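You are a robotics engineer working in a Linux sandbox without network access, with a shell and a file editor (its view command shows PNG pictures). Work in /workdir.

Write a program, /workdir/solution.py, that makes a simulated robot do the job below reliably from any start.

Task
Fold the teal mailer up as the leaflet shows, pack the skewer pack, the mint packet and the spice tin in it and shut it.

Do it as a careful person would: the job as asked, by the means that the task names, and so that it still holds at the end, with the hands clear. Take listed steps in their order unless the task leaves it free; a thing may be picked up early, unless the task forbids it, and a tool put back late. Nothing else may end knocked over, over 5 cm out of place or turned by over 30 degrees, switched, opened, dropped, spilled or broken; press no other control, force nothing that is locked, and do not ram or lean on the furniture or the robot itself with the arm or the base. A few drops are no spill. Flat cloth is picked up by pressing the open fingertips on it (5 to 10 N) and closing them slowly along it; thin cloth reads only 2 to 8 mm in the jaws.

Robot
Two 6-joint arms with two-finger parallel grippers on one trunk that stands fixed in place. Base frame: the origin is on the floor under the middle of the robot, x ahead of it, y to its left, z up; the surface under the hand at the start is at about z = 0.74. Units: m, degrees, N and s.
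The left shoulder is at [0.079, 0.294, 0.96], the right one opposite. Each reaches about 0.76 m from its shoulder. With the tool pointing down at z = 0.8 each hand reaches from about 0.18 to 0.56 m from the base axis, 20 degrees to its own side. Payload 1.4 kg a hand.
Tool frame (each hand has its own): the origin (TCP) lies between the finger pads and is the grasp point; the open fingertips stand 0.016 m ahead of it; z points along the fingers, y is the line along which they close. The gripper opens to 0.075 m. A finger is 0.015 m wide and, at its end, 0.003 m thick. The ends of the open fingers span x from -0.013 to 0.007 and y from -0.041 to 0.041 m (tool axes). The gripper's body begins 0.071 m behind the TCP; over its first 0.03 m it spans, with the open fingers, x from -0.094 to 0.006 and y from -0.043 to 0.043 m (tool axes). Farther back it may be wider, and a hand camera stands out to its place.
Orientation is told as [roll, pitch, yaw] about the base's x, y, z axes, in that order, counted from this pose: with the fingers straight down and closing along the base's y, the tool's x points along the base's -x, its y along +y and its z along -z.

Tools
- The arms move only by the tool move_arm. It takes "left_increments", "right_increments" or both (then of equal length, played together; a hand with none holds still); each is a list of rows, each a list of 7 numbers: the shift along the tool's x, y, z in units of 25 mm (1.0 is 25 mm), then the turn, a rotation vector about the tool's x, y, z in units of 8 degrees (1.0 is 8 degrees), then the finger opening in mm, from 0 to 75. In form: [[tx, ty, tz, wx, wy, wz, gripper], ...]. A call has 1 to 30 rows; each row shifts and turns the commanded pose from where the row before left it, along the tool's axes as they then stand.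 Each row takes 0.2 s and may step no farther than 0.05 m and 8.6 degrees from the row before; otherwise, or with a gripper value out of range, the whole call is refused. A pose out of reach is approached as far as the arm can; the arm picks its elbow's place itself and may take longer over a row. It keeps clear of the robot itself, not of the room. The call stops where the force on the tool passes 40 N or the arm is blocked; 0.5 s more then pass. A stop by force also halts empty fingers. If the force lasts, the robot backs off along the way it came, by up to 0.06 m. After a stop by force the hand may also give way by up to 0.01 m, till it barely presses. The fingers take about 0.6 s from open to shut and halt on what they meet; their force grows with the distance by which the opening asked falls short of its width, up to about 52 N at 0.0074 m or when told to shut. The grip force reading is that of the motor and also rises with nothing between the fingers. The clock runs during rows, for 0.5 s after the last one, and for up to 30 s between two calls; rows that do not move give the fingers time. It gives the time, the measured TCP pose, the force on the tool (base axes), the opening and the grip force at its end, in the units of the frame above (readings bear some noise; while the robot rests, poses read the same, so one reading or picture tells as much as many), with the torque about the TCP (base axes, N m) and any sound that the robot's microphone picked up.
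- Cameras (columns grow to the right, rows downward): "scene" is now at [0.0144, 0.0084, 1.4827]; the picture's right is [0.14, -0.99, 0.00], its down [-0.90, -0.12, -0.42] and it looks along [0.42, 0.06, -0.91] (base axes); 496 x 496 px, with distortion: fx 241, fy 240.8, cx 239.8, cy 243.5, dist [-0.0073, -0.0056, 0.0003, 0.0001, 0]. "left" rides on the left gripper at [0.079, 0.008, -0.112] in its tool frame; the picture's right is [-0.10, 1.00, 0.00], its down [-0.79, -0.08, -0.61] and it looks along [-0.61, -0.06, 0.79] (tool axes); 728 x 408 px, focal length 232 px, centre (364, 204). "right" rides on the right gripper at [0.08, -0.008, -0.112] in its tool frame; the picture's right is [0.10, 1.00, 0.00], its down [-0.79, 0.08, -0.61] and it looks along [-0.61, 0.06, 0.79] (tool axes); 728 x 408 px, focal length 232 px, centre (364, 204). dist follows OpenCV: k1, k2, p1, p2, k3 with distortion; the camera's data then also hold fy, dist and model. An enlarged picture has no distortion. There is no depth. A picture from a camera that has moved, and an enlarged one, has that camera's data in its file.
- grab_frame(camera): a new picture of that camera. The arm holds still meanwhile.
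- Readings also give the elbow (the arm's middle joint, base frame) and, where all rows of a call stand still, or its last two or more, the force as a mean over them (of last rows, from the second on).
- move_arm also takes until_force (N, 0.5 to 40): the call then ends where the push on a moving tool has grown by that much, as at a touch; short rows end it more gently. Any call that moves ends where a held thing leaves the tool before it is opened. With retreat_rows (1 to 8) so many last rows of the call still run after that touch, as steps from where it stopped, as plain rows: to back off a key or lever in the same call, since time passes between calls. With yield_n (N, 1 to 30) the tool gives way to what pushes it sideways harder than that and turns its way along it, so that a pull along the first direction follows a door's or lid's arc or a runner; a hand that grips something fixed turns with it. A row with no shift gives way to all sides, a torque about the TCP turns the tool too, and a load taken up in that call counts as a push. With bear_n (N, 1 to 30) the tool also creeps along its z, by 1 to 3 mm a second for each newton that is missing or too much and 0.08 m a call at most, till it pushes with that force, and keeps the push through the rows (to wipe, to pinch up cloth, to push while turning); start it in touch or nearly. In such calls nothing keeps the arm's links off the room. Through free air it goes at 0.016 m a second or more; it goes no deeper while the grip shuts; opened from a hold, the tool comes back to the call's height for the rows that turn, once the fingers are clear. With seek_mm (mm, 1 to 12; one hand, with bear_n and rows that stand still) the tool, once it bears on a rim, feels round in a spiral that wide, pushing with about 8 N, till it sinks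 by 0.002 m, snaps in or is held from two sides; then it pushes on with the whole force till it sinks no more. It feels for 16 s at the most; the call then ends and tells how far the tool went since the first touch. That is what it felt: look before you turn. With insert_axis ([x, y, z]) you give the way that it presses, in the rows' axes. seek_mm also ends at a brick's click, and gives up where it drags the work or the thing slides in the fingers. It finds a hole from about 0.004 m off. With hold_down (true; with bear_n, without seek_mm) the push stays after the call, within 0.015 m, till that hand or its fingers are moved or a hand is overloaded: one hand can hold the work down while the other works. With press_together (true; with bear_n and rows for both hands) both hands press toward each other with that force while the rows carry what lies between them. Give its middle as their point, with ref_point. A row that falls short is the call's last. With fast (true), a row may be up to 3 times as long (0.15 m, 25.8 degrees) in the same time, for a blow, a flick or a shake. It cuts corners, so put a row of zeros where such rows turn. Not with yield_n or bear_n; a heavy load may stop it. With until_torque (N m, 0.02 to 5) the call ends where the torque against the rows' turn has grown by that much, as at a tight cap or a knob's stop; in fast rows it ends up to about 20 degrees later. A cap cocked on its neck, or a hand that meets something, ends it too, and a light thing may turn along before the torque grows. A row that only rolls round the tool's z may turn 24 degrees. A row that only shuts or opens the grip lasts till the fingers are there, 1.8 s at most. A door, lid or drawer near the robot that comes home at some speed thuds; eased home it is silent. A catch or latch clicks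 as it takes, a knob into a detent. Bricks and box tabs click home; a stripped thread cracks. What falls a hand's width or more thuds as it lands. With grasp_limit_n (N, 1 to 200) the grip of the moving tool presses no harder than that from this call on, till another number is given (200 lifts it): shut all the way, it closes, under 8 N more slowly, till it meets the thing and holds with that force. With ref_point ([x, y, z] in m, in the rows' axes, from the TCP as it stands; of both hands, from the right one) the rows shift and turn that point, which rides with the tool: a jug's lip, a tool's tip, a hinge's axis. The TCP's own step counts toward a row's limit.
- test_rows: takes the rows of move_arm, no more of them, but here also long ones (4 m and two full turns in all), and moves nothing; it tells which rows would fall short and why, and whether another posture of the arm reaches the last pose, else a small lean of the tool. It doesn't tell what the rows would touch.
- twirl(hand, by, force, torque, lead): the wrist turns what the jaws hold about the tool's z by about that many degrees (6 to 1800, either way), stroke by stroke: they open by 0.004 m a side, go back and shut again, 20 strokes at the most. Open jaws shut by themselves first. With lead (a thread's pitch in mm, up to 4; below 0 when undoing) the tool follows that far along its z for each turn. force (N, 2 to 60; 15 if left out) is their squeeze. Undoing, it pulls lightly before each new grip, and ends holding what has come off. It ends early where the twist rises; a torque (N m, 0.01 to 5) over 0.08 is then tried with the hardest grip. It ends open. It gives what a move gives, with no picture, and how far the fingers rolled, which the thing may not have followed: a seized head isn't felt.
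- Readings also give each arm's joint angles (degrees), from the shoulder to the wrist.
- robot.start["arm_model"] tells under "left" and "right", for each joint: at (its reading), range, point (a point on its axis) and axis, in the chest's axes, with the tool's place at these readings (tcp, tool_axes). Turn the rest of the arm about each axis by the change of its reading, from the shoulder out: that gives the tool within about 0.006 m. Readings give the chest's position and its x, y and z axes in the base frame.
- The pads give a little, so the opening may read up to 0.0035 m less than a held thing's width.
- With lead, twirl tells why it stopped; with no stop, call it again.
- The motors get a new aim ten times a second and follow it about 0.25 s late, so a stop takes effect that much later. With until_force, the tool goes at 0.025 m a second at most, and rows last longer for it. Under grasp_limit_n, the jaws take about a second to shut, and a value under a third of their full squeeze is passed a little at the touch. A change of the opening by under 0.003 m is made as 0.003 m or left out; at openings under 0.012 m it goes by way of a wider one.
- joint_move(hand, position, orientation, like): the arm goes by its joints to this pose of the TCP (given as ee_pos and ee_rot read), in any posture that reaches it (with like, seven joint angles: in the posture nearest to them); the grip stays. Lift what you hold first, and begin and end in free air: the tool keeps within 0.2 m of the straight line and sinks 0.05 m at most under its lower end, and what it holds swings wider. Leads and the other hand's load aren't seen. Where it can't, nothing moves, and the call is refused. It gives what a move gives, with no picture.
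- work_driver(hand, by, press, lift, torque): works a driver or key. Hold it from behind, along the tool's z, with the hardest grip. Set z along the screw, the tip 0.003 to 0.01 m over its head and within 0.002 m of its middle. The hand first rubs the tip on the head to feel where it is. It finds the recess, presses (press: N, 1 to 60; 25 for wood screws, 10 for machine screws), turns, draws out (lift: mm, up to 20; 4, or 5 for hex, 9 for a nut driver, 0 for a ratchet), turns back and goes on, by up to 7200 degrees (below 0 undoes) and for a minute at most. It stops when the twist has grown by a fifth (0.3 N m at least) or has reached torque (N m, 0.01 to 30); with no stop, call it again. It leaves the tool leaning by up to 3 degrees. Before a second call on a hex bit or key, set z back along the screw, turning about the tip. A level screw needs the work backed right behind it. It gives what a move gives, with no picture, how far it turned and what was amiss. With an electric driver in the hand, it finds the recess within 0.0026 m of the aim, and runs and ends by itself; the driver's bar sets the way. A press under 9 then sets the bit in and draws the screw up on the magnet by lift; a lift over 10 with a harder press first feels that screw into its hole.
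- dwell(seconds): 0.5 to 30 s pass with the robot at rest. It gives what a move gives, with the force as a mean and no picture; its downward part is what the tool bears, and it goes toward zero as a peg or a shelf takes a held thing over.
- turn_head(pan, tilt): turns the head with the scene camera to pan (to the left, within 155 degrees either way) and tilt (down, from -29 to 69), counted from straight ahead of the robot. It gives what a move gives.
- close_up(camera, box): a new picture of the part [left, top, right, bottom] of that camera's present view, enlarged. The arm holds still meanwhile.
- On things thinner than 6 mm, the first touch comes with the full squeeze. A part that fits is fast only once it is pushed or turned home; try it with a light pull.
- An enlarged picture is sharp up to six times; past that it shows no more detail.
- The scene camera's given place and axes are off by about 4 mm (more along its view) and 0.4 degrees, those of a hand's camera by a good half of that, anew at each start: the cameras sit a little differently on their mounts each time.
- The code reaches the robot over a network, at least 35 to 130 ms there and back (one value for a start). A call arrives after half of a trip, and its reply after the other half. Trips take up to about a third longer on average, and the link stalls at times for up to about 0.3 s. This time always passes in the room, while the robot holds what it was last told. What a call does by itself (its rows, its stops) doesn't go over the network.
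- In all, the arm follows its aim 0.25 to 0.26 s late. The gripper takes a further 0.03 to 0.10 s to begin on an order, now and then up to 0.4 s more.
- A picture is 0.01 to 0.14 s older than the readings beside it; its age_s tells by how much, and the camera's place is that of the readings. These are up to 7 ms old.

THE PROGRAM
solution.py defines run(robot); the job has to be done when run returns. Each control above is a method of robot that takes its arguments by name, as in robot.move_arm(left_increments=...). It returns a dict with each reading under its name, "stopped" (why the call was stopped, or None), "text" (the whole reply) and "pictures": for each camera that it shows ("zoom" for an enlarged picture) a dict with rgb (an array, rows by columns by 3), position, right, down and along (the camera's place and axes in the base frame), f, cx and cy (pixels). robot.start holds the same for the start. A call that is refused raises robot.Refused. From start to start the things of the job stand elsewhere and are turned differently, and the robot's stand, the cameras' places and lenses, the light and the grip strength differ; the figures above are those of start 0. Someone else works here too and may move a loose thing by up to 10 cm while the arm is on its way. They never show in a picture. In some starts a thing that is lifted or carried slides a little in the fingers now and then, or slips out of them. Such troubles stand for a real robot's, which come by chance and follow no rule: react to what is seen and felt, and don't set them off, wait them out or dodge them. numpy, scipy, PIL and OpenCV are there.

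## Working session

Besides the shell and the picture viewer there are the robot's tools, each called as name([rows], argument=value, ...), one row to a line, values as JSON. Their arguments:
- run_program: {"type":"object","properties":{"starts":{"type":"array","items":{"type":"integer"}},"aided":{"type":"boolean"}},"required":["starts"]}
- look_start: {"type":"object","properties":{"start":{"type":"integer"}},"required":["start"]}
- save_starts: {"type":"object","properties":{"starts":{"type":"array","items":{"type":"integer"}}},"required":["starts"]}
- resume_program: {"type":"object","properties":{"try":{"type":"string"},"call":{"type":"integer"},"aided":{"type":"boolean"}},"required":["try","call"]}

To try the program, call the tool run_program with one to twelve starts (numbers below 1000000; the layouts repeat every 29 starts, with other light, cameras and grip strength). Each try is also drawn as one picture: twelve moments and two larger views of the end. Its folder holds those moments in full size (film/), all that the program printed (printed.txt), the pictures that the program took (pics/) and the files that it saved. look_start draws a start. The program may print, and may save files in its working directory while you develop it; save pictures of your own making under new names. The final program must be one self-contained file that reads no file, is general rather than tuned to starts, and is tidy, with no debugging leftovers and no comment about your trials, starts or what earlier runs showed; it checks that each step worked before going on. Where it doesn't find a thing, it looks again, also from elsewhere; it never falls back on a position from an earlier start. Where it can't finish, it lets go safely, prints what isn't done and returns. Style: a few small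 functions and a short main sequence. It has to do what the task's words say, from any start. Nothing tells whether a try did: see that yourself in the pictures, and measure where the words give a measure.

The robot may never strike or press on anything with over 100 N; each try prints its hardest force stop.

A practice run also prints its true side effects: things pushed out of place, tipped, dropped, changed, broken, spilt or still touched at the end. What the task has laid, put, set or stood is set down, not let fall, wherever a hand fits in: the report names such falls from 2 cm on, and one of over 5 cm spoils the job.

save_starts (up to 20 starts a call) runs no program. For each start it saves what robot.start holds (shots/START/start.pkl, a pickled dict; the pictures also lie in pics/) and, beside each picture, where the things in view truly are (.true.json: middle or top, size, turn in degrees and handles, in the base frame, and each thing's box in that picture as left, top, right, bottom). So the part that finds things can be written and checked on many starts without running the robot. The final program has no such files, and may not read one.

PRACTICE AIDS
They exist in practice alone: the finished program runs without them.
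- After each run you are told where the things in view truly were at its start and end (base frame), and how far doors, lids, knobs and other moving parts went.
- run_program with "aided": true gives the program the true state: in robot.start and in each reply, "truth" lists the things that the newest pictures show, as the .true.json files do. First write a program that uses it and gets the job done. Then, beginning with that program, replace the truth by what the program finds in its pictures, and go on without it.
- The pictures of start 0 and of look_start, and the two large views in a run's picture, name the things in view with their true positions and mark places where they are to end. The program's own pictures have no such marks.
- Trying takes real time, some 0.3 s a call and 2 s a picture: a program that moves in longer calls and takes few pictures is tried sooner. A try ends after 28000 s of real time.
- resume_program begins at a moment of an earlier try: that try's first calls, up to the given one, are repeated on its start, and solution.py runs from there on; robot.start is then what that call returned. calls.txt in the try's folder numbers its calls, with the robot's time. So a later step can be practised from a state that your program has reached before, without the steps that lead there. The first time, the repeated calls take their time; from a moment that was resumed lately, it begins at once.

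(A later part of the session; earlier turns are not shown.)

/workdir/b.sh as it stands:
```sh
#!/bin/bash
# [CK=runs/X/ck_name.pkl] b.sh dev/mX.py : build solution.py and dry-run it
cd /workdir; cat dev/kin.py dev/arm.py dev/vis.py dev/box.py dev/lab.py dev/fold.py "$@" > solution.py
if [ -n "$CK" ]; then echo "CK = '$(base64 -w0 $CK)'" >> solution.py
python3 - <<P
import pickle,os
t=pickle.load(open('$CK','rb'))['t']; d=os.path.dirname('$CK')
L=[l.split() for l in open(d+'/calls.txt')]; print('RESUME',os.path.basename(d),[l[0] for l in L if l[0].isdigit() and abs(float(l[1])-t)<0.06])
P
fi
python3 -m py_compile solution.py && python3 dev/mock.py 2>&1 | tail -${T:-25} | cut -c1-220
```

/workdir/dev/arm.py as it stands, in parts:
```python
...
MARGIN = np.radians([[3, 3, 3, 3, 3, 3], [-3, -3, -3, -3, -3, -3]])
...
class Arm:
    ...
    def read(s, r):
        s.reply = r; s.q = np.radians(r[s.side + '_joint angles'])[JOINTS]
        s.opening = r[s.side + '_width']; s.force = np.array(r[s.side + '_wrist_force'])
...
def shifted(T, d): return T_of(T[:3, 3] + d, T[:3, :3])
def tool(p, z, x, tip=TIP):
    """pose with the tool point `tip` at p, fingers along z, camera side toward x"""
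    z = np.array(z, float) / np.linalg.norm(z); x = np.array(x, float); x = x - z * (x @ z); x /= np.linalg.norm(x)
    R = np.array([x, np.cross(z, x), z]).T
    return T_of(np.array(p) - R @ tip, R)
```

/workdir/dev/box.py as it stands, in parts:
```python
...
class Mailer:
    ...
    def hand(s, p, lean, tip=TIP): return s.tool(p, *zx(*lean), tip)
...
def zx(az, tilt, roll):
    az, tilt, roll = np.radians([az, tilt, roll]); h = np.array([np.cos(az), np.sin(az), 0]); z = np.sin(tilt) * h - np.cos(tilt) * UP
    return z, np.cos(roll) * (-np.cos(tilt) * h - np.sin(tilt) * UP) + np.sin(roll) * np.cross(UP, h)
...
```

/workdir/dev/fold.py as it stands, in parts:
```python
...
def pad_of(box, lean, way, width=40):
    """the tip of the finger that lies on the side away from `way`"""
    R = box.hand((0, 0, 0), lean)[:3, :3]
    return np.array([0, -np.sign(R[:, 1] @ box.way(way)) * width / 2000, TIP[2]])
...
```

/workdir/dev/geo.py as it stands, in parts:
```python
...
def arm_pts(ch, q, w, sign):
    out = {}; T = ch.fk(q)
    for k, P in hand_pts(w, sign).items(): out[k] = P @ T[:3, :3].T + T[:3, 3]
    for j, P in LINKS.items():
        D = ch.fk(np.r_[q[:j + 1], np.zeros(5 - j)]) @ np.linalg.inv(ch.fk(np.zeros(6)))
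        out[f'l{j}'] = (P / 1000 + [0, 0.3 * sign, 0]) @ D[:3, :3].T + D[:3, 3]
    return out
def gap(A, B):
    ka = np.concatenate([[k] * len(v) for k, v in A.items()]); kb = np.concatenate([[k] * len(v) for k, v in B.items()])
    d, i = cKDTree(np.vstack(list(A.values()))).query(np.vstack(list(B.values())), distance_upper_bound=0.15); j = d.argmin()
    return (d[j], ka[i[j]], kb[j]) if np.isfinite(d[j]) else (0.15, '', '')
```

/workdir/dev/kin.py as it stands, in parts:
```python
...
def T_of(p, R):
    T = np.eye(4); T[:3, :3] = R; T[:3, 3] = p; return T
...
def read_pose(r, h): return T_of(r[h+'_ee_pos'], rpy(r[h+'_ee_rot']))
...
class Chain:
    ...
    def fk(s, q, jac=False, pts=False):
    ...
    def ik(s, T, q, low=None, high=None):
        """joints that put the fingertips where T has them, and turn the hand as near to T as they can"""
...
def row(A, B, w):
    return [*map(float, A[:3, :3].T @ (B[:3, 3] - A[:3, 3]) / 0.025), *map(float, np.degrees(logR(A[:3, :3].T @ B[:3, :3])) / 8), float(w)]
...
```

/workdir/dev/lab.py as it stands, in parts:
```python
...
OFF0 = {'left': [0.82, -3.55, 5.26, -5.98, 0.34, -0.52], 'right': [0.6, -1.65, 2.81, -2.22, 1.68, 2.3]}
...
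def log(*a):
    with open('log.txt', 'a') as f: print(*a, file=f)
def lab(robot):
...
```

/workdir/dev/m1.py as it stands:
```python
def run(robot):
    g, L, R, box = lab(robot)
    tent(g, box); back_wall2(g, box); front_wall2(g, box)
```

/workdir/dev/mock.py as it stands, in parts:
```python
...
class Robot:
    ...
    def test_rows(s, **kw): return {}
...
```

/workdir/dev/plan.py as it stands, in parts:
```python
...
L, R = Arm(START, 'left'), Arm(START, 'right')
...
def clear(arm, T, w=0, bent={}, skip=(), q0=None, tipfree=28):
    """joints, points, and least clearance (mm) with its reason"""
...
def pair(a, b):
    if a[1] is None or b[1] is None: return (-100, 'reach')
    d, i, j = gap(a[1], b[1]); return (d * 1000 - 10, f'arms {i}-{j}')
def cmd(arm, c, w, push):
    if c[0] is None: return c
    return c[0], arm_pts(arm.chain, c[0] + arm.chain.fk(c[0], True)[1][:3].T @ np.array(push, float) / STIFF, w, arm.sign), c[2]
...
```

```bash
cd /workdir; cat > /tmp/a.py <<'E'
exec(open('/workdir/dev/plan.py').read())
import re
o=pickle.load(open('/workdir/runs/038_start0/probe.pkl','rb'))
data=[]
for poses,r in o:
    Q={}
    for a in (L,R):
        q=a.q; Q[a.side]=[]
        for T in poses[a.side]:
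            q=a.chain.ik(T,q)[0]; Q[a.side].append(q)
    data.append((Q,r['text']))
pickle.dump(data,open('/tmp/probe_q.pkl','wb'))
n=0
for Q,t in data:
    m=re.findall(r'(left|right) hand would fall short: row ([\d, ]+)\(row (\d+): ([^;]*);',t)
    G=lambda i,j: gap(arm_pts(L.chain,Q['left'][i],20,1),arm_pts(R.chain,Q['right'][j],20,-1))
    if m and n<30:
        n+=1; i=int(m[0][2])-1; a=G(i-1,i-1); b=G(i,i)
        print([(x[0][0],x[1]) for x in m], round(a[0]*1000),round(b[0]*1000),b[1],b[2])
print('ok ones', sorted([(round(g[0]*1000),g[1]+'-'+g[2]) for g in (gap(arm_pts(L.chain,Q['left'][-1],20,1),arm_pts(R.chain,Q['right'][-1],20,-1)) for Q,t in data if t.startswith('every'))])[::6])
E
python3 /tmp/a.py
```

```text
[('l', '14, 15, 16 '), ('r', '15, 16 ')] 3 3 l3 l3
[('l', '17, 18, 19 '), ('r', '18, 19 ')] 2 1 body body
[('l', '15 ')] 6 4 l3 l3
[('l', '21 ')] 2 0 finger finger
[('l', '21 ')] 1 1 finger finger
[('l', '19 ')] 1 1 body body
[('l', '16 ')] 3 1 finger finger
[('l', '22 ')] 1 1 finger finger
[('l', '19, 20, 21 '), ('r', '20, 21 ')] 2 1 l3 l3
[('l', '22, 23, 24 '), ('r', '23, 24 ')] 1 1 body finger
[('l', '20, 21, 22 '), ('r', '21, 22 ')] 1 1 body finger
[('l', '18, 19 '), ('r', '17, 18 ')] 2 2 l3 l3
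[('l', '20, 21 '), ('r', '19, 20 ')] 1 1 l3 l3
[('l', '20, 21, 22 '), ('r', '21, 22 ')] 0 1 finger finger
[('l', '18 ')] 3 2 finger body
[('l', '14, 15 '), ('r', '13, 14 ')] 2 4 l3 l3
[('l', '19 ')] 3 1 body body
[('l', '23, 24, 25 '), ('r', '24, 25 ')] 2 1 finger finger
[('l', '24 ')] 1 1 body body
[('l', '25, 26 '), ('r', '24, 25 ')] 1 1 finger finger
[('l', '26 ')] 1 1 finger finger
[('l', '25, 26 '), ('r', '26 ')] 0 1 finger finger
[('l', '15, 16, 17 '), ('r', '16, 17 ')] 2 1 finger finger
[('l', '22, 23 '), ('r', '21, 22 ')] 1 1 finger finger
[('l', '20, 21, 22 '), ('r', '21, 22 ')] 4 1 body finger
[('l', '18, 19, 20 '), ('r', '19, 20 ')] 2 0 body body
[('l', '13, 14, 15 '), ('r', '14, 15 ')] 3 1 finger finger
[('l', '26 ')] 0 0 finger finger
[('l', '22 ')] 0 1 finger finger
[('l', '25, 26 '), ('r', '26 ')] 1 1 finger finger
ok ones [(0, 'body-body'), (0, 'cam-body'), (0, 'finger-finger'), (0, 'finger-finger'), (0, 'finger-finger'), (0, 'finger-finger'), (0, 'finger-finger'), (0, 'finger-finger'), (1, 'body-body'), (1, 'body-body'), (1, 'body-body'), (1, 'body-finger'), (1, 'cam-body'), (1, 'cam-cam'), (1, 'finger-body'), (1, 'finger-body'), (1, 'finger-finger'), (1, 'finger-finger'), (1, 'finger-finger'), (1, 'finger-finger'), (1, 'finger-finger'), (1, 'finger-finger'), (1, 'finger-finger'), (1, 'finger-finger'), (1, 'finger-finger'), (1, 'finger-finger'), (1, 'finger-finger'), (1, 'finger-finger'), (1, 'finger-finger'), (2, 'cam-body'), (11, 'body-body')]
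```

```bash
cd /workdir; cat > /tmp/a.py <<'E'
exec(open('/workdir/dev/plan.py').read())
import re
data=pickle.load(open('/tmp/probe_q.pkl','rb'))
K=['finger','body','cam','l3','l2']
def G(Q,i,j):
    A=arm_pts(L.chain,Q['left'][i],20,1); B=arm_pts(R.chain,Q['right'][j],20,-1); tr={k:cKDTree(A[k]) for k in K}
    M=np.array([[tr[a].query(B[b])[0].min() for b in K] for a in K])*1000
    return np.minimum(M,M.T)
iu=np.triu_indices(5); names=[K[a][:2]+K[b][:2] for a,b in zip(*iu)]
ok=[];bad=[]
for Q,t in data:
    m=re.findall(r'(left|right) hand would fall short: row ([\d, ]+)\(row (\d+): ([^;]*);',t)
    if m:
        i=min(int(x[2]) for x in m)-1; bad.append(G(Q,i,i)[iu]); ok.append(G(Q,i-2,i-2)[iu])
    else: ok.append(G(Q,-1,-1)[iu])
ok=np.array(ok);bad=np.array(bad)
print(names); print('ok min',ok.min(0)); print('ok 3%',np.percentile(ok,3,axis=0))
for b in bad[:30]: print(b.round().astype(int))
E
python3 /tmp/a.py
```

```text
['fifi', 'fibo', 'fica', 'fil3', 'fil2', 'bobo', 'boca', 'bol3', 'bol2', 'caca', 'cal3', 'cal2', 'l3l3', 'l3l2', 'l2l2']
ok min [ 0.1  0.2  1.2 39.4 65.4  0.3  0.2  0.8  0.7  0.8  1.8 20.   0.3  0.7  0.8]
ok 3% [ 0.2  0.6  4.1 45.9 88.1  0.7  0.9  1.4  3.   1.7 14.2 57.4  1.1  1.1  1.4]
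[ 14   6  85  75 153   5  67  19  70 138  83 135   3  34  60]
[  6   2  55  61 140   1  41   5  84 129  74 142   3  16  93]
[ 12   6  97  72 158   5  72  42  82 137  99 131   4  60  68]
[  0   3  41  84 128   1   4  17  79  73  48  76   2  28  71]
[  1   3  33  61 113   1  30  11  73 120  64 134  23   3  92]
[  1   1  43  40 120   1  42   3  85 136  78 145   5  11 107]
[  1   4  64  86 138   2  46   3  73 124  33 126  21   5  76]
[  1   2  50  59 124   2  27  29  66  95  71 115   3  26  64]
[  2   2  45  62 133   3  16  18  74  92  65  91   1  19  72]
[  1   1  45  50 122   3  24  12  82  69  63 105   3  15  89]
[  2   1  52  72 146   2  26  27  96 109  68 124   3  43 101]
[  5   4  60  71 140   2  28   2  69  68  43  88   5   6  78]
[  3   1  54  82 153   1  23  50  73  58  71 108   1  64  78]
[  1   2  31  62 114   1  23   3  74 125  66 139   4   2  89]
[  4   2  39  74 139   3  25  42  99 119  93 141   4  75 104]
[ 22  16 103  86 172  15  91  54  96 170 111 157   2  69 103]
[ 11   3  44  69 133   1  38  34  94 132  87 151   3  47  95]
[  1   1  23  54 108   2   2  10  80   8  26  54  36  15 112]
[  1   1  27  41 102   1  13  28  73  47  82  94  21  67  97]
[  1   1  48  79 134   1   6   3  88  72  35  72   2  20  93]
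[ 1  3 16 93 94  2  2 22 64 65 56 99 16  3 88]
[  1   1  25  51  99   2  23  27  75 123  98 139   3  73  84]
[  1   1  53  56 119   2  50   2  78 140  70 134  10   8  96]
[  1   1  40  71 130   2  20   3  53 105  58 119   3  14  51]
[  8   1  64  70 158   3  37  36  73  25  85 100   2  52  59]
[  2   2  60  80 149   0  29  35  75  78  73 107   3  44  73]
[  1   1  78  68 137   1  75  28  77 166  90 145   2  50  54]
[  0   1  22  34 101   1  14  16  86  61 102  80  39  40 106]
[  1   1  24  62 103   3  14  33  72 107  79 130   2  60  86]
[  1   3  47  86 126   2  24  46  84   5  83 107   2  61  85]
```

```bash
cd /workdir; cat > /tmp/a.py <<'E'
exec(open('/workdir/dev/plan.py').read())
import re
data=pickle.load(open('/tmp/probe_q.pkl','rb'))
n=0
for Q,t in data[:40]:
    m=re.findall(r'(left|right) hand would fall short: row ([\d, ]+)\(row (\d+): ([^;]*); short by ([\d.]+)',t)
    A=[arm_pts(L.chain,q,20,1) for q in Q['left']]; B=[arm_pts(R.chain,q,20,-1) for q in Q['right']]
    pick=lambda P,ks:{k:P[k] for k in ks}
    g1=[round(gap(a,b)[0]*1000) for a,b in list(zip(A,B))[6::2]]
    g2=[round(gap(pick(a,['l2','l3']),pick(b,['l2','l3']))[0]*1000) for a,b in list(zip(A,B))[6::2]]
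    print([(x[0][0],x[1],x[4]) for x in m],g1,g2)
print([t for Q,t in data if 'right' in t][:3])
E
python3 /tmp/a.py
```

```text
[] [94, 71, 50, 32, 20, 6, 1, 1, 1, 1] [150, 120, 90, 63, 39, 15, 2, 3, 2, 2]
[] [150, 150, 150, 135, 106, 78, 50, 25, 4, 1] [150, 150, 150, 150, 150, 150, 150, 143, 117, 92]
[] [150, 145, 116, 88, 59, 32, 9, 1, 0, 1] [150, 150, 150, 130, 96, 63, 31, 5, 2, 2]
[] [150, 150, 150, 124, 97, 70, 45, 24, 5, 1] [150, 150, 150, 150, 150, 150, 150, 134, 108, 82]
[] [150, 140, 112, 85, 58, 32, 6, 1, 0, 0] [150, 150, 150, 150, 123, 91, 62, 34, 8, 3]
[('l', '14, 15, 16 ', '0.006'), ('r', '15, 16 ', '0.007')] [80, 51, 25, 3, 2, 0, 1, 1, 0, 0] [80, 51, 25, 3, 2, 3, 2, 1, 1, 1]
[] [100, 72, 46, 24, 2, 2, 1, 1, 1, 1] [150, 150, 128, 105, 83, 63, 46, 27, 15, 6]
[('l', '17, 18, 19 ', '0.006'), ('r', '18, 19 ', '0.008')] [131, 102, 73, 44, 15, 1, 1, 1, 1, 1] [133, 103, 73, 44, 16, 3, 3, 2, 1, 1]
[('l', '15 ', '0.004')] [113, 84, 53, 21, 4, 1, 1, 1, 1, 1] [119, 86, 53, 21, 4, 1, 1, 1, 2, 1]
[] [150, 135, 107, 80, 51, 23, 5, 1, 1, 0] [150, 150, 150, 150, 150, 122, 95, 70, 47, 25]
[('l', '21 ', '0.005')] [117, 92, 70, 52, 36, 20, 6, 0, 1, 0] [150, 150, 141, 109, 78, 48, 18, 2, 2, 2]
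[] [150, 150, 140, 111, 82, 53, 26, 4, 1, 1] [150, 150, 150, 150, 135, 105, 75, 46, 18, 2]
[] [150, 150, 139, 111, 83, 55, 27, 4, 0, 1] [150, 150, 150, 150, 120, 91, 64, 37, 11, 2]
[] [137, 108, 79, 51, 22, 4, 2, 2, 1, 1] [150, 150, 143, 116, 89, 64, 42, 29, 18, 9]
[] [64, 36, 10, 2, 1, 1, 0, 1, 1, 1] [97, 71, 45, 24, 13, 5, 4, 5, 4, 3]
[] [150, 150, 149, 122, 95, 71, 46, 19, 1, 1] [150, 150, 150, 150, 150, 150, 136, 110, 84, 59]
[] [31, 6, 3, 2, 2, 0, 0, 0, 1, 1] [31, 6, 3, 4, 2, 2, 1, 2, 1, 2]
[] [100, 76, 52, 33, 20, 4, 1, 1, 1, 1] [132, 101, 72, 46, 20, 4, 1, 1, 3, 2]
[('l', '21 ', '0.004')] [125, 100, 75, 50, 26, 3, 2, 1, 1, 1] [150, 150, 128, 101, 73, 47, 22, 3, 2, 3]
[('l', '19 ', '0.004')] [93, 65, 36, 10, 3, 1, 1, 0, 1, 1] [128, 99, 72, 49, 31, 16, 5, 2, 2, 4]
[('l', '16 ', '0.004')] [107, 79, 51, 24, 3, 1, 1, 1, 0, 1] [108, 81, 56, 33, 13, 3, 2, 4, 4, 4]
[('l', '22 ', '0.004')] [150, 132, 105, 78, 51, 25, 1, 1, 1, 0] [150, 150, 150, 135, 103, 71, 40, 11, 2, 2]
[('l', '19, 20, 21 ', '0.006'), ('r', '20, 21 ', '0.007')] [139, 111, 83, 55, 26, 2, 1, 1, 1, 1] [150, 141, 110, 78, 48, 20, 1, 2, 2, 1]
[] [150, 125, 92, 61, 35, 16, 1, 1, 1, 1] [150, 125, 92, 61, 35, 16, 4, 3, 1, 1]
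[] [150, 150, 132, 111, 95, 69, 41, 13, 1, 1] [150, 150, 150, 150, 150, 150, 140, 116, 94, 76]
[] [121, 95, 70, 45, 19, 1, 0, 1, 1, 1] [150, 142, 110, 78, 45, 14, 3, 2, 1, 1]
[] [129, 100, 72, 43, 14, 1, 1, 1, 1, 1] [140, 107, 77, 48, 22, 2, 3, 2, 2, 1]
[('l', '22, 23, 24 ', '0.006'), ('r', '23, 24 ', '0.007')] [150, 150, 122, 94, 65, 37, 9, 1, 1, 0] [150, 150, 133, 102, 73, 48, 24, 4, 3, 1]
[] [126, 93, 63, 34, 10, 2, 1, 1, 1, 1] [126, 93, 63, 34, 10, 2, 2, 1, 2, 1]
[('l', '20, 21, 22 ', '0.007'), ('r', '21, 22 ', '0.007')] [150, 124, 95, 65, 36, 7, 1, 1, 0, 0] [150, 150, 127, 94, 63, 32, 6, 3, 2, 2]
[] [150, 142, 117, 90, 62, 34, 7, 2, 1, 1] [150, 150, 150, 150, 143, 111, 82, 55, 31, 10]
[] [120, 99, 80, 61, 36, 12, 1, 0, 1, 1] [150, 145, 111, 77, 44, 12, 2, 0, 2, 3]
[] [150, 150, 150, 140, 110, 81, 52, 24, 2, 1] [150, 150, 150, 150, 150, 138, 105, 74, 43, 13]
[] [112, 85, 57, 30, 4, 2, 1, 0, 0, 1] [138, 105, 73, 41, 10, 3, 3, 1, 0, 2]
[] [134, 105, 77, 49, 25, 3, 1, 1, 1, 0] [150, 148, 117, 88, 62, 37, 13, 3, 2, 3]
[] [150, 150, 131, 104, 77, 50, 25, 5, 1, 0] [150, 150, 150, 150, 138, 111, 89, 69, 50, 26]
[] [96, 68, 40, 13, 1, 1, 1, 0, 1, 0] [150, 130, 100, 73, 48, 27, 8, 4, 2, 3]
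[] [123, 95, 67, 39, 11, 1, 1, 1, 0, 0] [150, 145, 114, 85, 56, 28, 4, 1, 2, 0]
[('l', '18, 19 ', '0.008'), ('r', '17, 18 ', '0.007')] [113, 85, 58, 32, 6, 2, 1, 1, 1, 1] [127, 97, 69, 41, 16, 5, 2, 1, 1, 2]
[] [121, 93, 65, 37, 11, 3, 2, 2, 2, 1] [150, 150, 150, 150, 149, 120, 89, 58, 28, 4]
['left hand would fall short: row 14, 15, 16 (row 14: the arm would meet the other arm; short by 0.006 m and 0.0 degrees; no clear posture reaches the last pose from here; it does with the tool turned by [-10.0, 10.0, -3.0] degrees about the base axes)\nright hand would fall short: row 15, 16 (row 15: the arm would meet the other arm; short by 0.007 m and 0.0 degrees; no clear posture reaches the last pose from here; it does with the tool turned by [14.0, 2.0, 4.0] degrees about the base axes)', 'left hand would fall short: row 17, 18, 19 (row 17: the arm would meet the other arm; short by 0.006 m and 0.0 degrees; no clear posture reaches the last pose from here; it does with the tool turned by [-5.0, 12.0, -7.0] degrees about the base axes)\nright hand would fall short: row 18, 19 (row 18: the arm would meet the other arm; short by 0.008 m and 0.0 degrees; no clear posture reaches the last pose from here; it does with the tool turned by [13.0, 5.0, 5.0] degrees about the base axes)', 'left hand would fall short: row 19, 20, 21 (row 19: the arm would meet the other arm; short by 0.006 m and 0.0 degrees; no clear posture reaches the last pose from here; it does with the tool turned by [-5.0, 13.0, -5.0] degrees about the base axes)\nright hand would fall short: row 20, 21 (row 20: the arm would meet the other arm; short by 0.007 m and 0.0 degrees; another posture of the arm reaches the last pose)']
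```

```bash
cd /workdir; cat > /tmp/a.py <<'E'
exec(open('/workdir/dev/plan.py').read())
import base64
o=pickle.load(open('/workdir/runs/038_start0/probe.pkl','rb')); data=pickle.load(open('/tmp/probe_q.pkl','rb'))
out=[]
for (poses,r),(Q,t) in zip(o,data):
    g=np.array([gap(arm_pts(L.chain,a,20,1),arm_pts(R.chain,b,20,-1))[0] for a,b in zip(Q['left'],Q['right'])])
    for want in (0.045,0.025,0.008):
        i=2+np.argmax(g[2:]<want+0.007)
        if g[i]<want+0.007 and i>2: out.append(({s:[poses[s][0],poses[s][1],poses[s][i]] for s in poses},{s:Q[s][i] for s in Q}))
print(len(out)); pickle.dump(out,open('/tmp/pairs.pkl','wb'))
open('/workdir/dev/p2.py','w').write("PAIRS = %r\n" % [{s:[T[:3].round(5).tolist() for T in v] for s,v in p.items()} for p,q in out]+'''
def run(robot):
    g, L, R, box = lab(robot); out = []
    for p in PAIRS:
        rows = {}
        for a in g.arms:
            P = [a.cmd] + [np.vstack([T, [0, 0, 0, 1]]) for T in p[a.side]]
            rows[a.side + '_increments'] = [row(A, B, 20) for A, B in zip(P, P[1:])]
        out.append(robot.test_rows(**rows).get('text'))
    pickle.dump(out, open('probe.pkl', 'wb'))
''')
E
python3 /tmp/a.py; ./b.sh dev/p2.py
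```

```text
778
mock ok 0 s
```

run_program(starts=[0], aided=true)

```text
start 0: the program ran to its end; ended at 62 s after 778 calls; force stops 0; side effects: none; picture: runs/039_start0/film.png
truly, at the start (base frame, m): teal mailer middle [0.424, 0.016, 0.741], turned -90.0 degrees; skewer pack middle [0.3, -0.295, 0.748], turned -112.0 degrees; teal mailer inside top [0.428, 0.016, 0.743], turned -90.0 degrees; mint packet middle [0.284, 0.262, 0.748], turned -157.0 degrees; spice tin middle [0.228, 0.411, 0.748], turned -64.0 degrees; teal mailer left front ear middle [0.329, 0.144, 0.741], turned to -0.0 degrees (shut 90.0, open 0.0); teal mailer front wall middle [0.327, 0.017, 0.741], turned to 0.0 degrees (shut 90.0, open 0.0); teal mailer right front ear middle [0.327, -0.111, 0.741], turned to -0.0 degrees (shut 90.0, open 0.0); teal mailer left wall top middle [0.425, 0.194, 0.741], turned to 0.0 degrees (shut 90.0, open 0.0); teal mailer left inner wall middle [0.425, 0.232, 0.741], turned to 0.0 degrees (shut 90.0, open 0.0); teal mailer left outer wall middle [0.425, 0.155, 0.741], turned to 0.0 degrees (shut 90.0, open 0.0); teal mailer right outer wall middle [0.423, -0.123, 0.741], turned to 0.0 degrees (shut 90.0, open 0.0); teal mailer right wall top middle [0.423, -0.162, 0.741], turned to 0.0 degrees (shut 90.0, open 0.0); teal mailer left back ear middle [0.52, 0.143, 0.741], turned to 0.0 degrees (shut 90.0, open 0.0); teal mailer right inner wall middle [0.422, -0.2, 0.741], turned to 0.0 degrees (shut 90.0, open 0.0); teal mailer right back ear middle [0.519, -0.112, 0.741], turned to 0.0 degrees (shut 90.0, open 0.0)
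truly, at the end (base frame, m): teal mailer middle [0.424, 0.016, 0.741], turned -90.0 degrees; skewer pack middle [0.3, -0.295, 0.748], turned -112.0 degrees; teal mailer inside top [0.428, 0.016, 0.743], turned -90.0 degrees; mint packet middle [0.284, 0.262, 0.748], turned -157.0 degrees; spice tin middle [0.228, 0.411, 0.748], turned -64.0 degrees; teal mailer left front ear middle [0.329, 0.144, 0.741], turned to -0.0 degrees (shut 90.0, open 0.0); teal mailer front wall middle [0.327, 0.017, 0.741], turned to 0.0 degrees (shut 90.0, open 0.0); teal mailer right front ear middle [0.327, -0.111, 0.741], turned to -0.0 degrees (shut 90.0, open 0.0); teal mailer left wall top middle [0.425, 0.194, 0.741], turned to 0.0 degrees (shut 90.0, open 0.0); teal mailer left inner wall middle [0.425, 0.232, 0.741], turned to 0.0 degrees (shut 90.0, open 0.0); teal mailer left outer wall middle [0.425, 0.155, 0.741], turned to 0.0 degrees (shut 90.0, open 0.0); teal mailer right outer wall middle [0.423, -0.123, 0.741], turned to 0.0 degrees (shut 90.0, open 0.0); teal mailer right wall top middle [0.423, -0.162, 0.741], turned to 0.0 degrees (shut 90.0, open 0.0); teal mailer left back ear middle [0.52, 0.143, 0.741], turned to 0.0 degrees (shut 90.0, open 0.0); teal mailer right inner wall middle [0.422, -0.2, 0.741], turned to 0.0 degrees (shut 90.0, open 0.0); teal mailer right back ear middle [0.519, -0.112, 0.741], turned to 0.0 degrees (shut 90.0, open 0.0)
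truly, parts that move: teal mailer left front ear turns from 90 (shut) to 0 (open) degrees: -0 at the start, -0 to -0 on the way, -0 at the end; teal mailer front wall turns from 90 (shut) to 0 (open) degrees: 0 at the start, 0 to 0 on the way, 0 at the end; teal mailer right front ear turns from 90 (shut) to 0 (open) degrees: -0 at the start, -0 to -0 on the way, -0 at the end; teal mailer left wall top turns from 90 (shut) to 0 (open) degrees: 0 at the start, 0 to 0 on the way, 0 at the end; teal mailer left inner wall turns from 90 (shut) to 0 (open) degrees: 0 at the start, 0 to 0 on the way, 0 at the end; teal mailer left outer wall turns from 90 (shut) to 0 (open) degrees: 0 at the start, 0 to 0 on the way, 0 at the end; teal mailer right outer wall turns from 90 (shut) to 0 (open) degrees: 0 at the start, 0 to 0 on the way, 0 at the end; teal mailer right wall top turns from 90 (shut) to 0 (open) degrees: 0 at the start, 0 to 0 on the way, 0 at the end
```

```bash
cd /workdir; cat > /tmp/a2.py <<'E'
exec(open('/workdir/dev/plan.py').read())
import re,glob
pairs=pickle.load(open('/tmp/pairs.pkl','rb')); res=pickle.load(open(sorted(glob.glob('/workdir/runs/*/probe.pkl'))[-1],'rb'))
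K=['finger','body','cam','l3','l2']
def G(Q):
    A=arm_pts(L.chain,Q['left'],20,1); B=arm_pts(R.chain,Q['right'],20,-1); tr={k:cKDTree(A[k]) for k in K}
    M=np.array([[tr[a].query(B[b])[0].min() for b in K] for a in K])*1000
    return np.minimum(M,M.T)
iu=np.triu_indices(5); names=np.array([K[a][:2]+K[b][:2] for a,b in zip(*iu)])
D=np.array([G(q)[iu] for p,q in pairs]); bad=np.array(['other arm' in t for t in res])
print(bad.sum(),len(bad))
for k,n in enumerate(names):
    m=D.argmin(1)==k
    if m.any(): print(n,'bad',np.sort(D[m&bad,k]).round().astype(int)[::-1][:12],(m&bad).sum(),'ok',np.sort(D[m&~bad,k]).round().astype(int)[:8],(m&~bad).sum())
pickle.dump((pairs,res,D),open('/tmp/pairs2.pkl','wb'))
E
python3 /tmp/a2.py
```

```text
0 778
fifi bad [] 0 ok [2 2 5 5 5 6 6 6] 85
fibo bad [] 0 ok [2 2 3 3 3 3 4 4] 298
fica bad [] 0 ok [14 23 48 50] 4
bobo bad [] 0 ok [3 4 4 4 5 5 5 6] 219
boca bad [] 0 ok [ 6  8  9  9 10 10 11 11] 50
bol3 bad [] 0 ok [ 8 23 38 44] 4
caca bad [] 0 ok [ 6  7  7  8 11 11 12 12] 34
l3l3 bad [] 0 ok [3 4 4 5 5 6 6 6] 81
l3l2 bad [] 0 ok [13 25 51] 3
```

```bash
cd /workdir; ./b.sh dev/m1.py | tail -3; cat > /tmp/a.py <<'E'
exec(open('/workdir/dev/plan.py').read())
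L.off=np.radians(OFF0['left']); R.off=np.radians(OFF0['right']); box.place=T_of([.424,.016,.74],np.eye(3))
lean=(0,8,-90); pad=pad_of(box,lean,(1,0,0),30)
l=clear(L,box.hand((115,-14,5),(-86,43,-13))); r=clear(R,box.hand((-131,-55,3),lean,pad),30)
la=cmd(L,l,0,[0,0,0]); ra=cmd(R,r,30,[0,0,0]); lc=cmd(L,l,0,[-4,0,-19]); rc=cmd(R,r,30,[9,1,-1])
print(pair(l,r),pair(la,ra),pair(lc,rc),'La-Rc',pair(la,rc),'Lc-Ra',pair(lc,ra))
E
python3 /tmp/a.py
```

```text
front_wall2:365<run:386 hit lid 3 left body [148]
front_wall2:366<run:386 hit lid 3 left body 
mock ok 136 s
(np.float64(89.9640166212426), 'arms l2-l3') (np.float64(84.30429278074728), 'arms l2-l3') (np.float64(33.04426253993835), 'arms l2-l3') La-Rc (np.float64(60.08785236185733), 'arms l2-l3') Lc-Ra (np.float64(54.39087963463784), 'arms l2-l3')
```

```bash
cd /workdir; sed -n 12,20p runs/037_start0/calls.txt; cat > dev/p3.py <<'E'
def run(robot):
    s = robot.start; log({k: v for k, v in s.items() if 'joint' in k or 'ee_' in k or 'elbow' in k})
    Z = [0, 0, 0, 0, 0, 0]
    for h, w in (('right', 30), ('left', 0)):
        T = read_pose(s, h)
        for d in ([0, 0, 0], [.02, 0, 0], [-.02, 0, 0], [0, .02, 0], [0, -.02, 0], [0, 0, .02], [0, 0, -.02], [0, 0, .05]):
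            r = [*map(float, T[:3, :3].T @ np.array(d) / .025), 0, 0, 0, w]
            log(h, d, robot.test_rows(**{h + '_increments': [r]}).get('text', '')[:130])
E
./b.sh dev/p3.py
```

```text
12 16.8 s move_arm
13 18.0 s move_arm
14 18.8 s move_arm
15 20.1 s move_arm
16 21.1 s move_arm
17 21.9 s move_arm
18 22.7 s move_arm
19 23.5 s move_arm
20 24.3 s move_arm
mock ok 0 s
```

resume_program(try="037_start0", call=17, aided=true)

```text
start 0: the program ran to its end; ended at 23 s after 16 calls; force stops 0; side effects: kit box front is still touched; kit box back is still touched; picture: runs/040_start0/film.png
truly, at the start (base frame, m): teal mailer middle [0.424, 0.016, 0.741], turned -90.0 degrees; skewer pack middle [0.3, -0.295, 0.748], turned -112.0 degrees; teal mailer inside top [0.428, 0.016, 0.743], turned -90.0 degrees; mint packet middle [0.284, 0.262, 0.748], turned -157.0 degrees; spice tin middle [0.228, 0.411, 0.748], turned -64.0 degrees; teal mailer left front ear middle [0.329, 0.144, 0.741], turned to -0.0 degrees (shut 90.0, open 0.0); teal mailer front wall middle [0.327, 0.017, 0.741], turned to 0.0 degrees (shut 90.0, open 0.0); teal mailer right front ear middle [0.327, -0.111, 0.741], turned to -0.0 degrees (shut 90.0, open 0.0); teal mailer left wall top middle [0.425, 0.194, 0.741], turned to 0.0 degrees (shut 90.0, open 0.0); teal mailer left inner wall middle [0.425, 0.232, 0.741], turned to 0.0 degrees (shut 90.0, open 0.0); teal mailer left outer wall middle [0.425, 0.155, 0.741], turned to 0.0 degrees (shut 90.0, open 0.0); teal mailer right outer wall middle [0.423, -0.123, 0.741], turned to 0.0 degrees (shut 90.0, open 0.0); teal mailer right wall top middle [0.423, -0.162, 0.741], turned to 0.0 degrees (shut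 90.0, open 0.0); teal mailer left back ear middle [0.52, 0.143, 0.741], turned to 0.0 degrees (shut 90.0, open 0.0); teal mailer right inner wall middle [0.422, -0.2, 0.741], turned to 0.0 degrees (shut 90.0, open 0.0); teal mailer right back ear middle [0.519, -0.112, 0.741], turned to 0.0 degrees (shut 90.0, open 0.0)
truly, at the end (base frame, m): teal mailer middle [0.424, 0.016, 0.742], turned -90.0 degrees; skewer pack middle [0.3, -0.295, 0.748], turned -112.0 degrees; teal mailer inside top [0.428, 0.016, 0.743], turned -90.0 degrees; mint packet middle [0.284, 0.262, 0.748], turned -157.0 degrees; spice tin middle [0.228, 0.411, 0.748], turned -64.0 degrees; teal mailer back wall middle [0.521, 0.015, 0.741], turned to 0.0 degrees (shut 90.0, open 0.0); teal mailer front wall middle [0.327, 0.016, 0.742], turned to -0.0 degrees (shut 90.0, open 0.0); teal mailer right front ear middle [0.327, -0.111, 0.742], turned to -0.0 degrees (shut 90.0, open 0.0); teal mailer lid middle [0.616, 0.015, 0.741], turned to 0.1 degrees (shut 90.0, open 0.0); teal mailer left back ear middle [0.52, 0.143, 0.742], turned to 0.1 degrees (shut 90.0, open 0.0); teal mailer right back ear middle [0.519, -0.112, 0.742], turned to 0.1 degrees (shut 90.0, open 0.0); teal mailer left lid wing middle [0.617, 0.133, 0.742], turned to 0.1 degrees (shut 90.0, open 0.0); teal mailer right lid wing middle [0.616, -0.104, 0.742], turned to 0.1 degrees (shut 90.0, open 0.0); teal mailer right outer wall middle [0.423, -0.123, 0.742], turned to 0.0 degrees (shut 90.0, open 0.0); teal mailer tuck flap middle [0.708, 0.014, 0.742], turned to -0.0 degrees (shut 90.0, open 0.0); teal mailer right wall top middle [0.423, -0.162, 0.742], turned to -0.0 degrees (shut 90.0, open 0.0)
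truly, parts that move: teal mailer left front ear turns from 90 (shut) to 0 (open) degrees: -0 at the start, -0 to -0 on the way, -0 at the end; teal mailer front wall turns from 90 (shut) to 0 (open) degrees: 0 at the start, 0 to 0 on the way, -0 at the end; teal mailer right front ear turns from 90 (shut) to 0 (open) degrees: -0 at the start, -0 to -0 on the way, -0 at the end; teal mailer left wall top turns from 90 (shut) to 0 (open) degrees: 0 at the start, 0 to 0 on the way, 0 at the end; teal mailer left inner wall turns from 90 (shut) to 0 (open) degrees: 0 at the start, 0 to 0 on the way, 0 at the end; teal mailer left outer wall turns from 90 (shut) to 0 (open) degrees: 0 at the start, 0 to 0 on the way, 0 at the end; teal mailer right outer wall turns from 90 (shut) to 0 (open) degrees: 0 at the start, 0 to 0 on the way, 0 at the end; teal mailer right wall top turns from 90 (shut) to 0 (open) degrees: 0 at the start, 0 to 0 on the way, -0 at the end
```

```bash
cd /workdir; cat $(ls -d runs/* | tail -1)/log.txt
```

```text
{'left_ee_pos': [0.5307, 0.0253, 0.748], 'left_ee_rot': [-17.4, -37.3, -63.0], 'left_joint angles': [22.1, 68.7, 0.0, 54.7, 39.0, 52.8, -40.9], 'left_elbow': [0.3059, 0.2001, 1.056], 'right_ee_pos': [0.3095, -0.0341, 0.7597], 'right_ee_rot': [-6.1, 0.1, 92.3], 'right_joint angles': [53.4, 39.8, 0.0, 104.5, 31.9, 94.8, -39.1], 'right_elbow': [0.173, -0.148, 1.163], "right joints allow a turn about the tool's z of": [170.0, -70.0]}
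right [0, 0, 0] every row is in reach
right [0.02, 0, 0] every row is in reach
right [-0.02, 0, 0] every row is in reach
right [0, 0.02, 0] right hand would fall short: row 1 (row 1: the arm would meet the other arm; short by 0.02 m and 0.0 degrees; no clear posture rea
right [0, -0.02, 0] every row is in reach
right [0, 0, 0.02] right hand would fall short: row 1 (row 1: the arm would meet the other arm; short by 0.02 m and 0.0 degrees; no clear posture rea
right [0, 0, -0.02] every row is in reach
right [0, 0, 0.05] right hand would fall short: row 1 (row 1: the arm would meet the other arm; short by 0.05 m and 0.0 degrees; no clear posture rea
left [0, 0, 0] every row is in reach
left [0.02, 0, 0] left hand would fall short: row 1 (row 1: the arm would meet the other arm; short by 0.02 m and 0.0 degrees; no clear posture reac
left [-0.02, 0, 0] every row is in reach
left [0, 0.02, 0] every row is in reach
left [0, -0.02, 0] left hand would fall short: row 1 (row 1: the arm would meet the other arm; short by 0.02 m and 0.0 degrees; no clear posture reac
left [0, 0, 0.02] every row is in reach
left [0, 0, -0.02] left hand would fall short: row 1 (row 1: the arm would meet the other arm; short by 0.02 m and 0.0 degrees; no clear posture reac
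left [0, 0, 0.05] every row is in reach
```

```bash
cd /workdir; cat > /tmp/a.py <<'E'
exec(open('/workdir/dev/plan.py').read())
rng=np.random.default_rng(0); out=[]; import time; t0=time.time()
def solve(a,T):
    q,m,t=a.chain.ik(T,a.q,*(a.chain.range.T+MARGIN))
    return q if m<1e-3 and t<.5 else None
while len(out)<700 and time.time()-t0<240:
    A,B=(L,R) if rng.random()<.5 else (R,L)
    TA=tool([rng.uniform(.45,.62),A.sign*rng.uniform(-.1,.05),rng.uniform(.68,.8)],*zx(-A.sign*rng.uniform(20,100),rng.uniform(25,60),rng.uniform(-60,60)))
    qa=solve(A,TA)
    if qa is None: continue
    PA=arm_pts(A.chain,qa,20,A.sign)
    TB=tool([rng.uniform(.26,.4),A.sign*-0.14,rng.uniform(.72,.86)],*zx(-B.sign*rng.uniform(-30,60),rng.uniform(0,35),rng.uniform(-100,100)))
    want=rng.uniform(0.005,0.07); far=shifted(TB,[0,B.sign*0.08,0])
    for k in range(8):
        qb=solve(B,TB)
        if qb is None: break
        g=gap(PA,arm_pts(B.chain,qb,20,B.sign))
        if abs(g[0]-want)<0.004:
            if g[1] in('l2','l1') and solve(B,far) is not None:
                S={a.side:shifted(a.cmd,[0,a.sign*.3-a.cmd[1,3],0]) for a in (A,B)}
                out.append(({A.side:[S[A.side],TA,TA],B.side:[S[B.side],shifted(far,[0,B.sign*.08,0]),TB]},{A.side:qa,B.side:qb}))
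            break
        TB=shifted(TB,[0,A.sign*(g[0]-want)*1.1,0])
print(len(out)); pickle.dump(out,open('/tmp/pairs.pkl','wb'))
s=open('/workdir/dev/p2.py').read().split('\n',1)[1]
open('/workdir/dev/p2.py','w').write("PAIRS = %r\n" % [{s:[T[:3].round(5).tolist() for T in v] for s,v in p.items()} for p,q in out]+s)
E
python3 /tmp/a.py; ./b.sh dev/p2.py
```

```text
700
mock ok 0 s
```

run_program(starts=[0])

```text
start 0: the program ran to its end; ended at 56 s after 700 calls; force stops 0; side effects: none; picture: runs/041_start0/film.png
truly, at the start (base frame, m): teal mailer middle [0.424, 0.016, 0.741], turned -90.0 degrees; skewer pack middle [0.3, -0.295, 0.748], turned -112.0 degrees; teal mailer inside top [0.428, 0.016, 0.743], turned -90.0 degrees; mint packet middle [0.284, 0.262, 0.748], turned -157.0 degrees; spice tin middle [0.228, 0.411, 0.748], turned -64.0 degrees; teal mailer left front ear middle [0.329, 0.144, 0.741], turned to -0.0 degrees (shut 90.0, open 0.0); teal mailer front wall middle [0.327, 0.017, 0.741], turned to 0.0 degrees (shut 90.0, open 0.0); teal mailer right front ear middle [0.327, -0.111, 0.741], turned to -0.0 degrees (shut 90.0, open 0.0); teal mailer left wall top middle [0.425, 0.194, 0.741], turned to 0.0 degrees (shut 90.0, open 0.0); teal mailer left inner wall middle [0.425, 0.232, 0.741], turned to 0.0 degrees (shut 90.0, open 0.0); teal mailer left outer wall middle [0.425, 0.155, 0.741], turned to 0.0 degrees (shut 90.0, open 0.0); teal mailer right outer wall middle [0.423, -0.123, 0.741], turned to 0.0 degrees (shut 90.0, open 0.0); teal mailer right wall top middle [0.423, -0.162, 0.741], turned to 0.0 degrees (shut 90.0, open 0.0); teal mailer left back ear middle [0.52, 0.143, 0.741], turned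 to 0.0 degrees (shut 90.0, open 0.0); teal mailer right inner wall middle [0.422, -0.2, 0.741], turned to 0.0 degrees (shut 90.0, open 0.0); teal mailer right back ear middle [0.519, -0.112, 0.741], turned to 0.0 degrees (shut 90.0, open 0.0)
truly, at the end (base frame, m): teal mailer middle [0.424, 0.016, 0.741], turned -90.0 degrees; skewer pack middle [0.3, -0.295, 0.748], turned -112.0 degrees; teal mailer inside top [0.428, 0.016, 0.743], turned -90.0 degrees; mint packet middle [0.284, 0.262, 0.748], turned -157.0 degrees; spice tin middle [0.228, 0.411, 0.748], turned -64.0 degrees; teal mailer left front ear middle [0.329, 0.144, 0.741], turned to -0.0 degrees (shut 90.0, open 0.0); teal mailer front wall middle [0.327, 0.017, 0.741], turned to 0.0 degrees (shut 90.0, open 0.0); teal mailer right front ear middle [0.327, -0.111, 0.741], turned to -0.0 degrees (shut 90.0, open 0.0); teal mailer left wall top middle [0.425, 0.194, 0.741], turned to 0.0 degrees (shut 90.0, open 0.0); teal mailer left inner wall middle [0.425, 0.232, 0.741], turned to 0.0 degrees (shut 90.0, open 0.0); teal mailer left outer wall middle [0.425, 0.155, 0.741], turned to 0.0 degrees (shut 90.0, open 0.0); teal mailer right outer wall middle [0.423, -0.123, 0.741], turned to 0.0 degrees (shut 90.0, open 0.0); teal mailer right wall top middle [0.423, -0.162, 0.741], turned to 0.0 degrees (shut 90.0, open 0.0); teal mailer left back ear middle [0.52, 0.143, 0.741], turned to 0.0 degrees (shut 90.0, open 0.0); teal mailer right inner wall middle [0.422, -0.2, 0.741], turned to 0.0 degrees (shut 90.0, open 0.0); teal mailer right back ear middle [0.519, -0.112, 0.741], turned to 0.0 degrees (shut 90.0, open 0.0)
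truly, parts that move: teal mailer left front ear turns from 90 (shut) to 0 (open) degrees: -0 at the start, -0 to -0 on the way, -0 at the end; teal mailer front wall turns from 90 (shut) to 0 (open) degrees: 0 at the start, 0 to 0 on the way, 0 at the end; teal mailer right front ear turns from 90 (shut) to 0 (open) degrees: -0 at the start, -0 to -0 on the way, -0 at the end; teal mailer left wall top turns from 90 (shut) to 0 (open) degrees: 0 at the start, 0 to 0 on the way, 0 at the end; teal mailer left inner wall turns from 90 (shut) to 0 (open) degrees: 0 at the start, 0 to 0 on the way, 0 at the end; teal mailer left outer wall turns from 90 (shut) to 0 (open) degrees: 0 at the start, 0 to 0 on the way, 0 at the end; teal mailer right outer wall turns from 90 (shut) to 0 (open) degrees: 0 at the start, 0 to 0 on the way, 0 at the end; teal mailer right wall top turns from 90 (shut) to 0 (open) degrees: 0 at the start, 0 to 0 on the way, 0 at the end
```

```bash
cd /workdir; python3 /tmp/a2.py; python3 - <<'E'
import pickle,collections,re
p,res,D=pickle.load(open('/tmp/pairs2.pkl','rb'))
print(collections.Counter(re.sub(r'[\d.]+ m','#',t)[:75] for t in res).most_common(8))
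E
```

```text
61 700
fica bad [] 0 ok [42] 1
fil2 bad [] 0 ok [22 34 40 42 45 46 55 56] 9
bol2 bad [22 18 17 15 13 12 10  9  9  9  6] 11 ok [19 22 25 32 32 34 35 36] 24
cal2 bad [] 0 ok [47 53 60 60 65] 5
l3l2 bad [32 32 31 31 30 29 29 26 26 25 24 24] 45 ok [3 3 5 7 7 8 8 8] 586
l2l2 bad [35 27 25 22 22] 5 ok [33 35 40 46 52 55 57 64] 14
[('every row is in reach', 569), ('left hand would fall short: row 3 (row 3: the arm would meet the other arm;', 31), ('right hand would fall short: row 3 (row 3: the arm would meet the other arm', 30), ("right hand would fall short: row 2, 3 (row 2: the arm would meet the robot'", 29), ("left hand would fall short: row 2, 3 (row 2: the arm would meet the robot's", 14), ('left hand would fall short: row 2 (row 2: joint 6 at its end (1 is at the s', 7), ('right hand would fall short: row 2 (row 2: joint 6 at its end (1 is at the ', 6), ("right hand would fall short: row 3 (row 3: the arm would meet the robot's b", 4)]
```

```bash
cd /workdir; cat > /tmp/a.py <<'E'
exec(open('/workdir/dev/plan.py').read())
pairs,res,D=pickle.load(open('/tmp/pairs2.pkl','rb'))
keep=[i for i,t in enumerate(res) if t.startswith('every') or 'other arm' in t]
bad=np.array(['other arm' in res[i] for i in keep])
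def segs(a,q):
    T,P=a.chain.fk(q,pts=True); P=np.vstack([P[1:],T[:3,3]])
    t=np.linspace(0,1,25)[:,None]
    return [p+(r-p)*t for p,r in zip(P,P[1:])]
F=[]
for i in keep:
    A=segs(L,pairs[i][1]['left']);B=segs(R,pairs[i][1]['right'])
    M=np.array([[np.linalg.norm(a[:,None]-b,axis=2).min() for b in B] for a in A])*1000; M=np.minimum(M,M.T); F.append(M[1,1:])
F=np.array(F)
print('ok min',F[~bad].min(0),np.percentile(F[~bad],2,axis=0)); print('bad max',F[bad].max(0))
m=F.min(1); print(np.sort(m[bad]).round()[::-1][:30]); print(np.sort(m[~bad]).round()[:30])
print(np.c_[F[bad][np.argsort(-m[bad])][:15]].round())
E
python3 /tmp/a.py
```

```text
ok min [78.6 75.2 78.  98.2] [113.2  98.  100.8 130.4]
bad max [212.8 153.5 148.3 181. ]
[136. 131. 131. 130. 129. 129. 129. 128. 127. 127. 127. 126. 125. 124. 122. 120. 120. 119. 118. 118. 118. 117. 117. 116. 116. 115. 114. 114. 113. 112.]
[ 75.  78.  85.  86.  88.  89.  92.  93.  95.  95.  97.  98.  98.  98.  99.  99. 100. 100. 102. 102. 102. 102. 103. 103. 103. 103. 103. 104. 104. 104.]
[[209. 136. 136. 159.]
 [201. 131. 131. 155.]
 [193. 131. 131. 153.]
 [189. 131. 130. 130.]
 [192. 129. 129. 162.]
 [190. 129. 129. 164.]
 [186. 129. 129. 139.]
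 [202. 128. 128. 154.]
 [189. 127. 127. 161.]
 [199. 127. 127. 147.]
 [189. 127. 127. 161.]
 [191. 128. 126. 126.]
 [212. 152. 145. 125.]
 [193. 124. 124. 144.]
 [199. 122. 122. 144.]]
```

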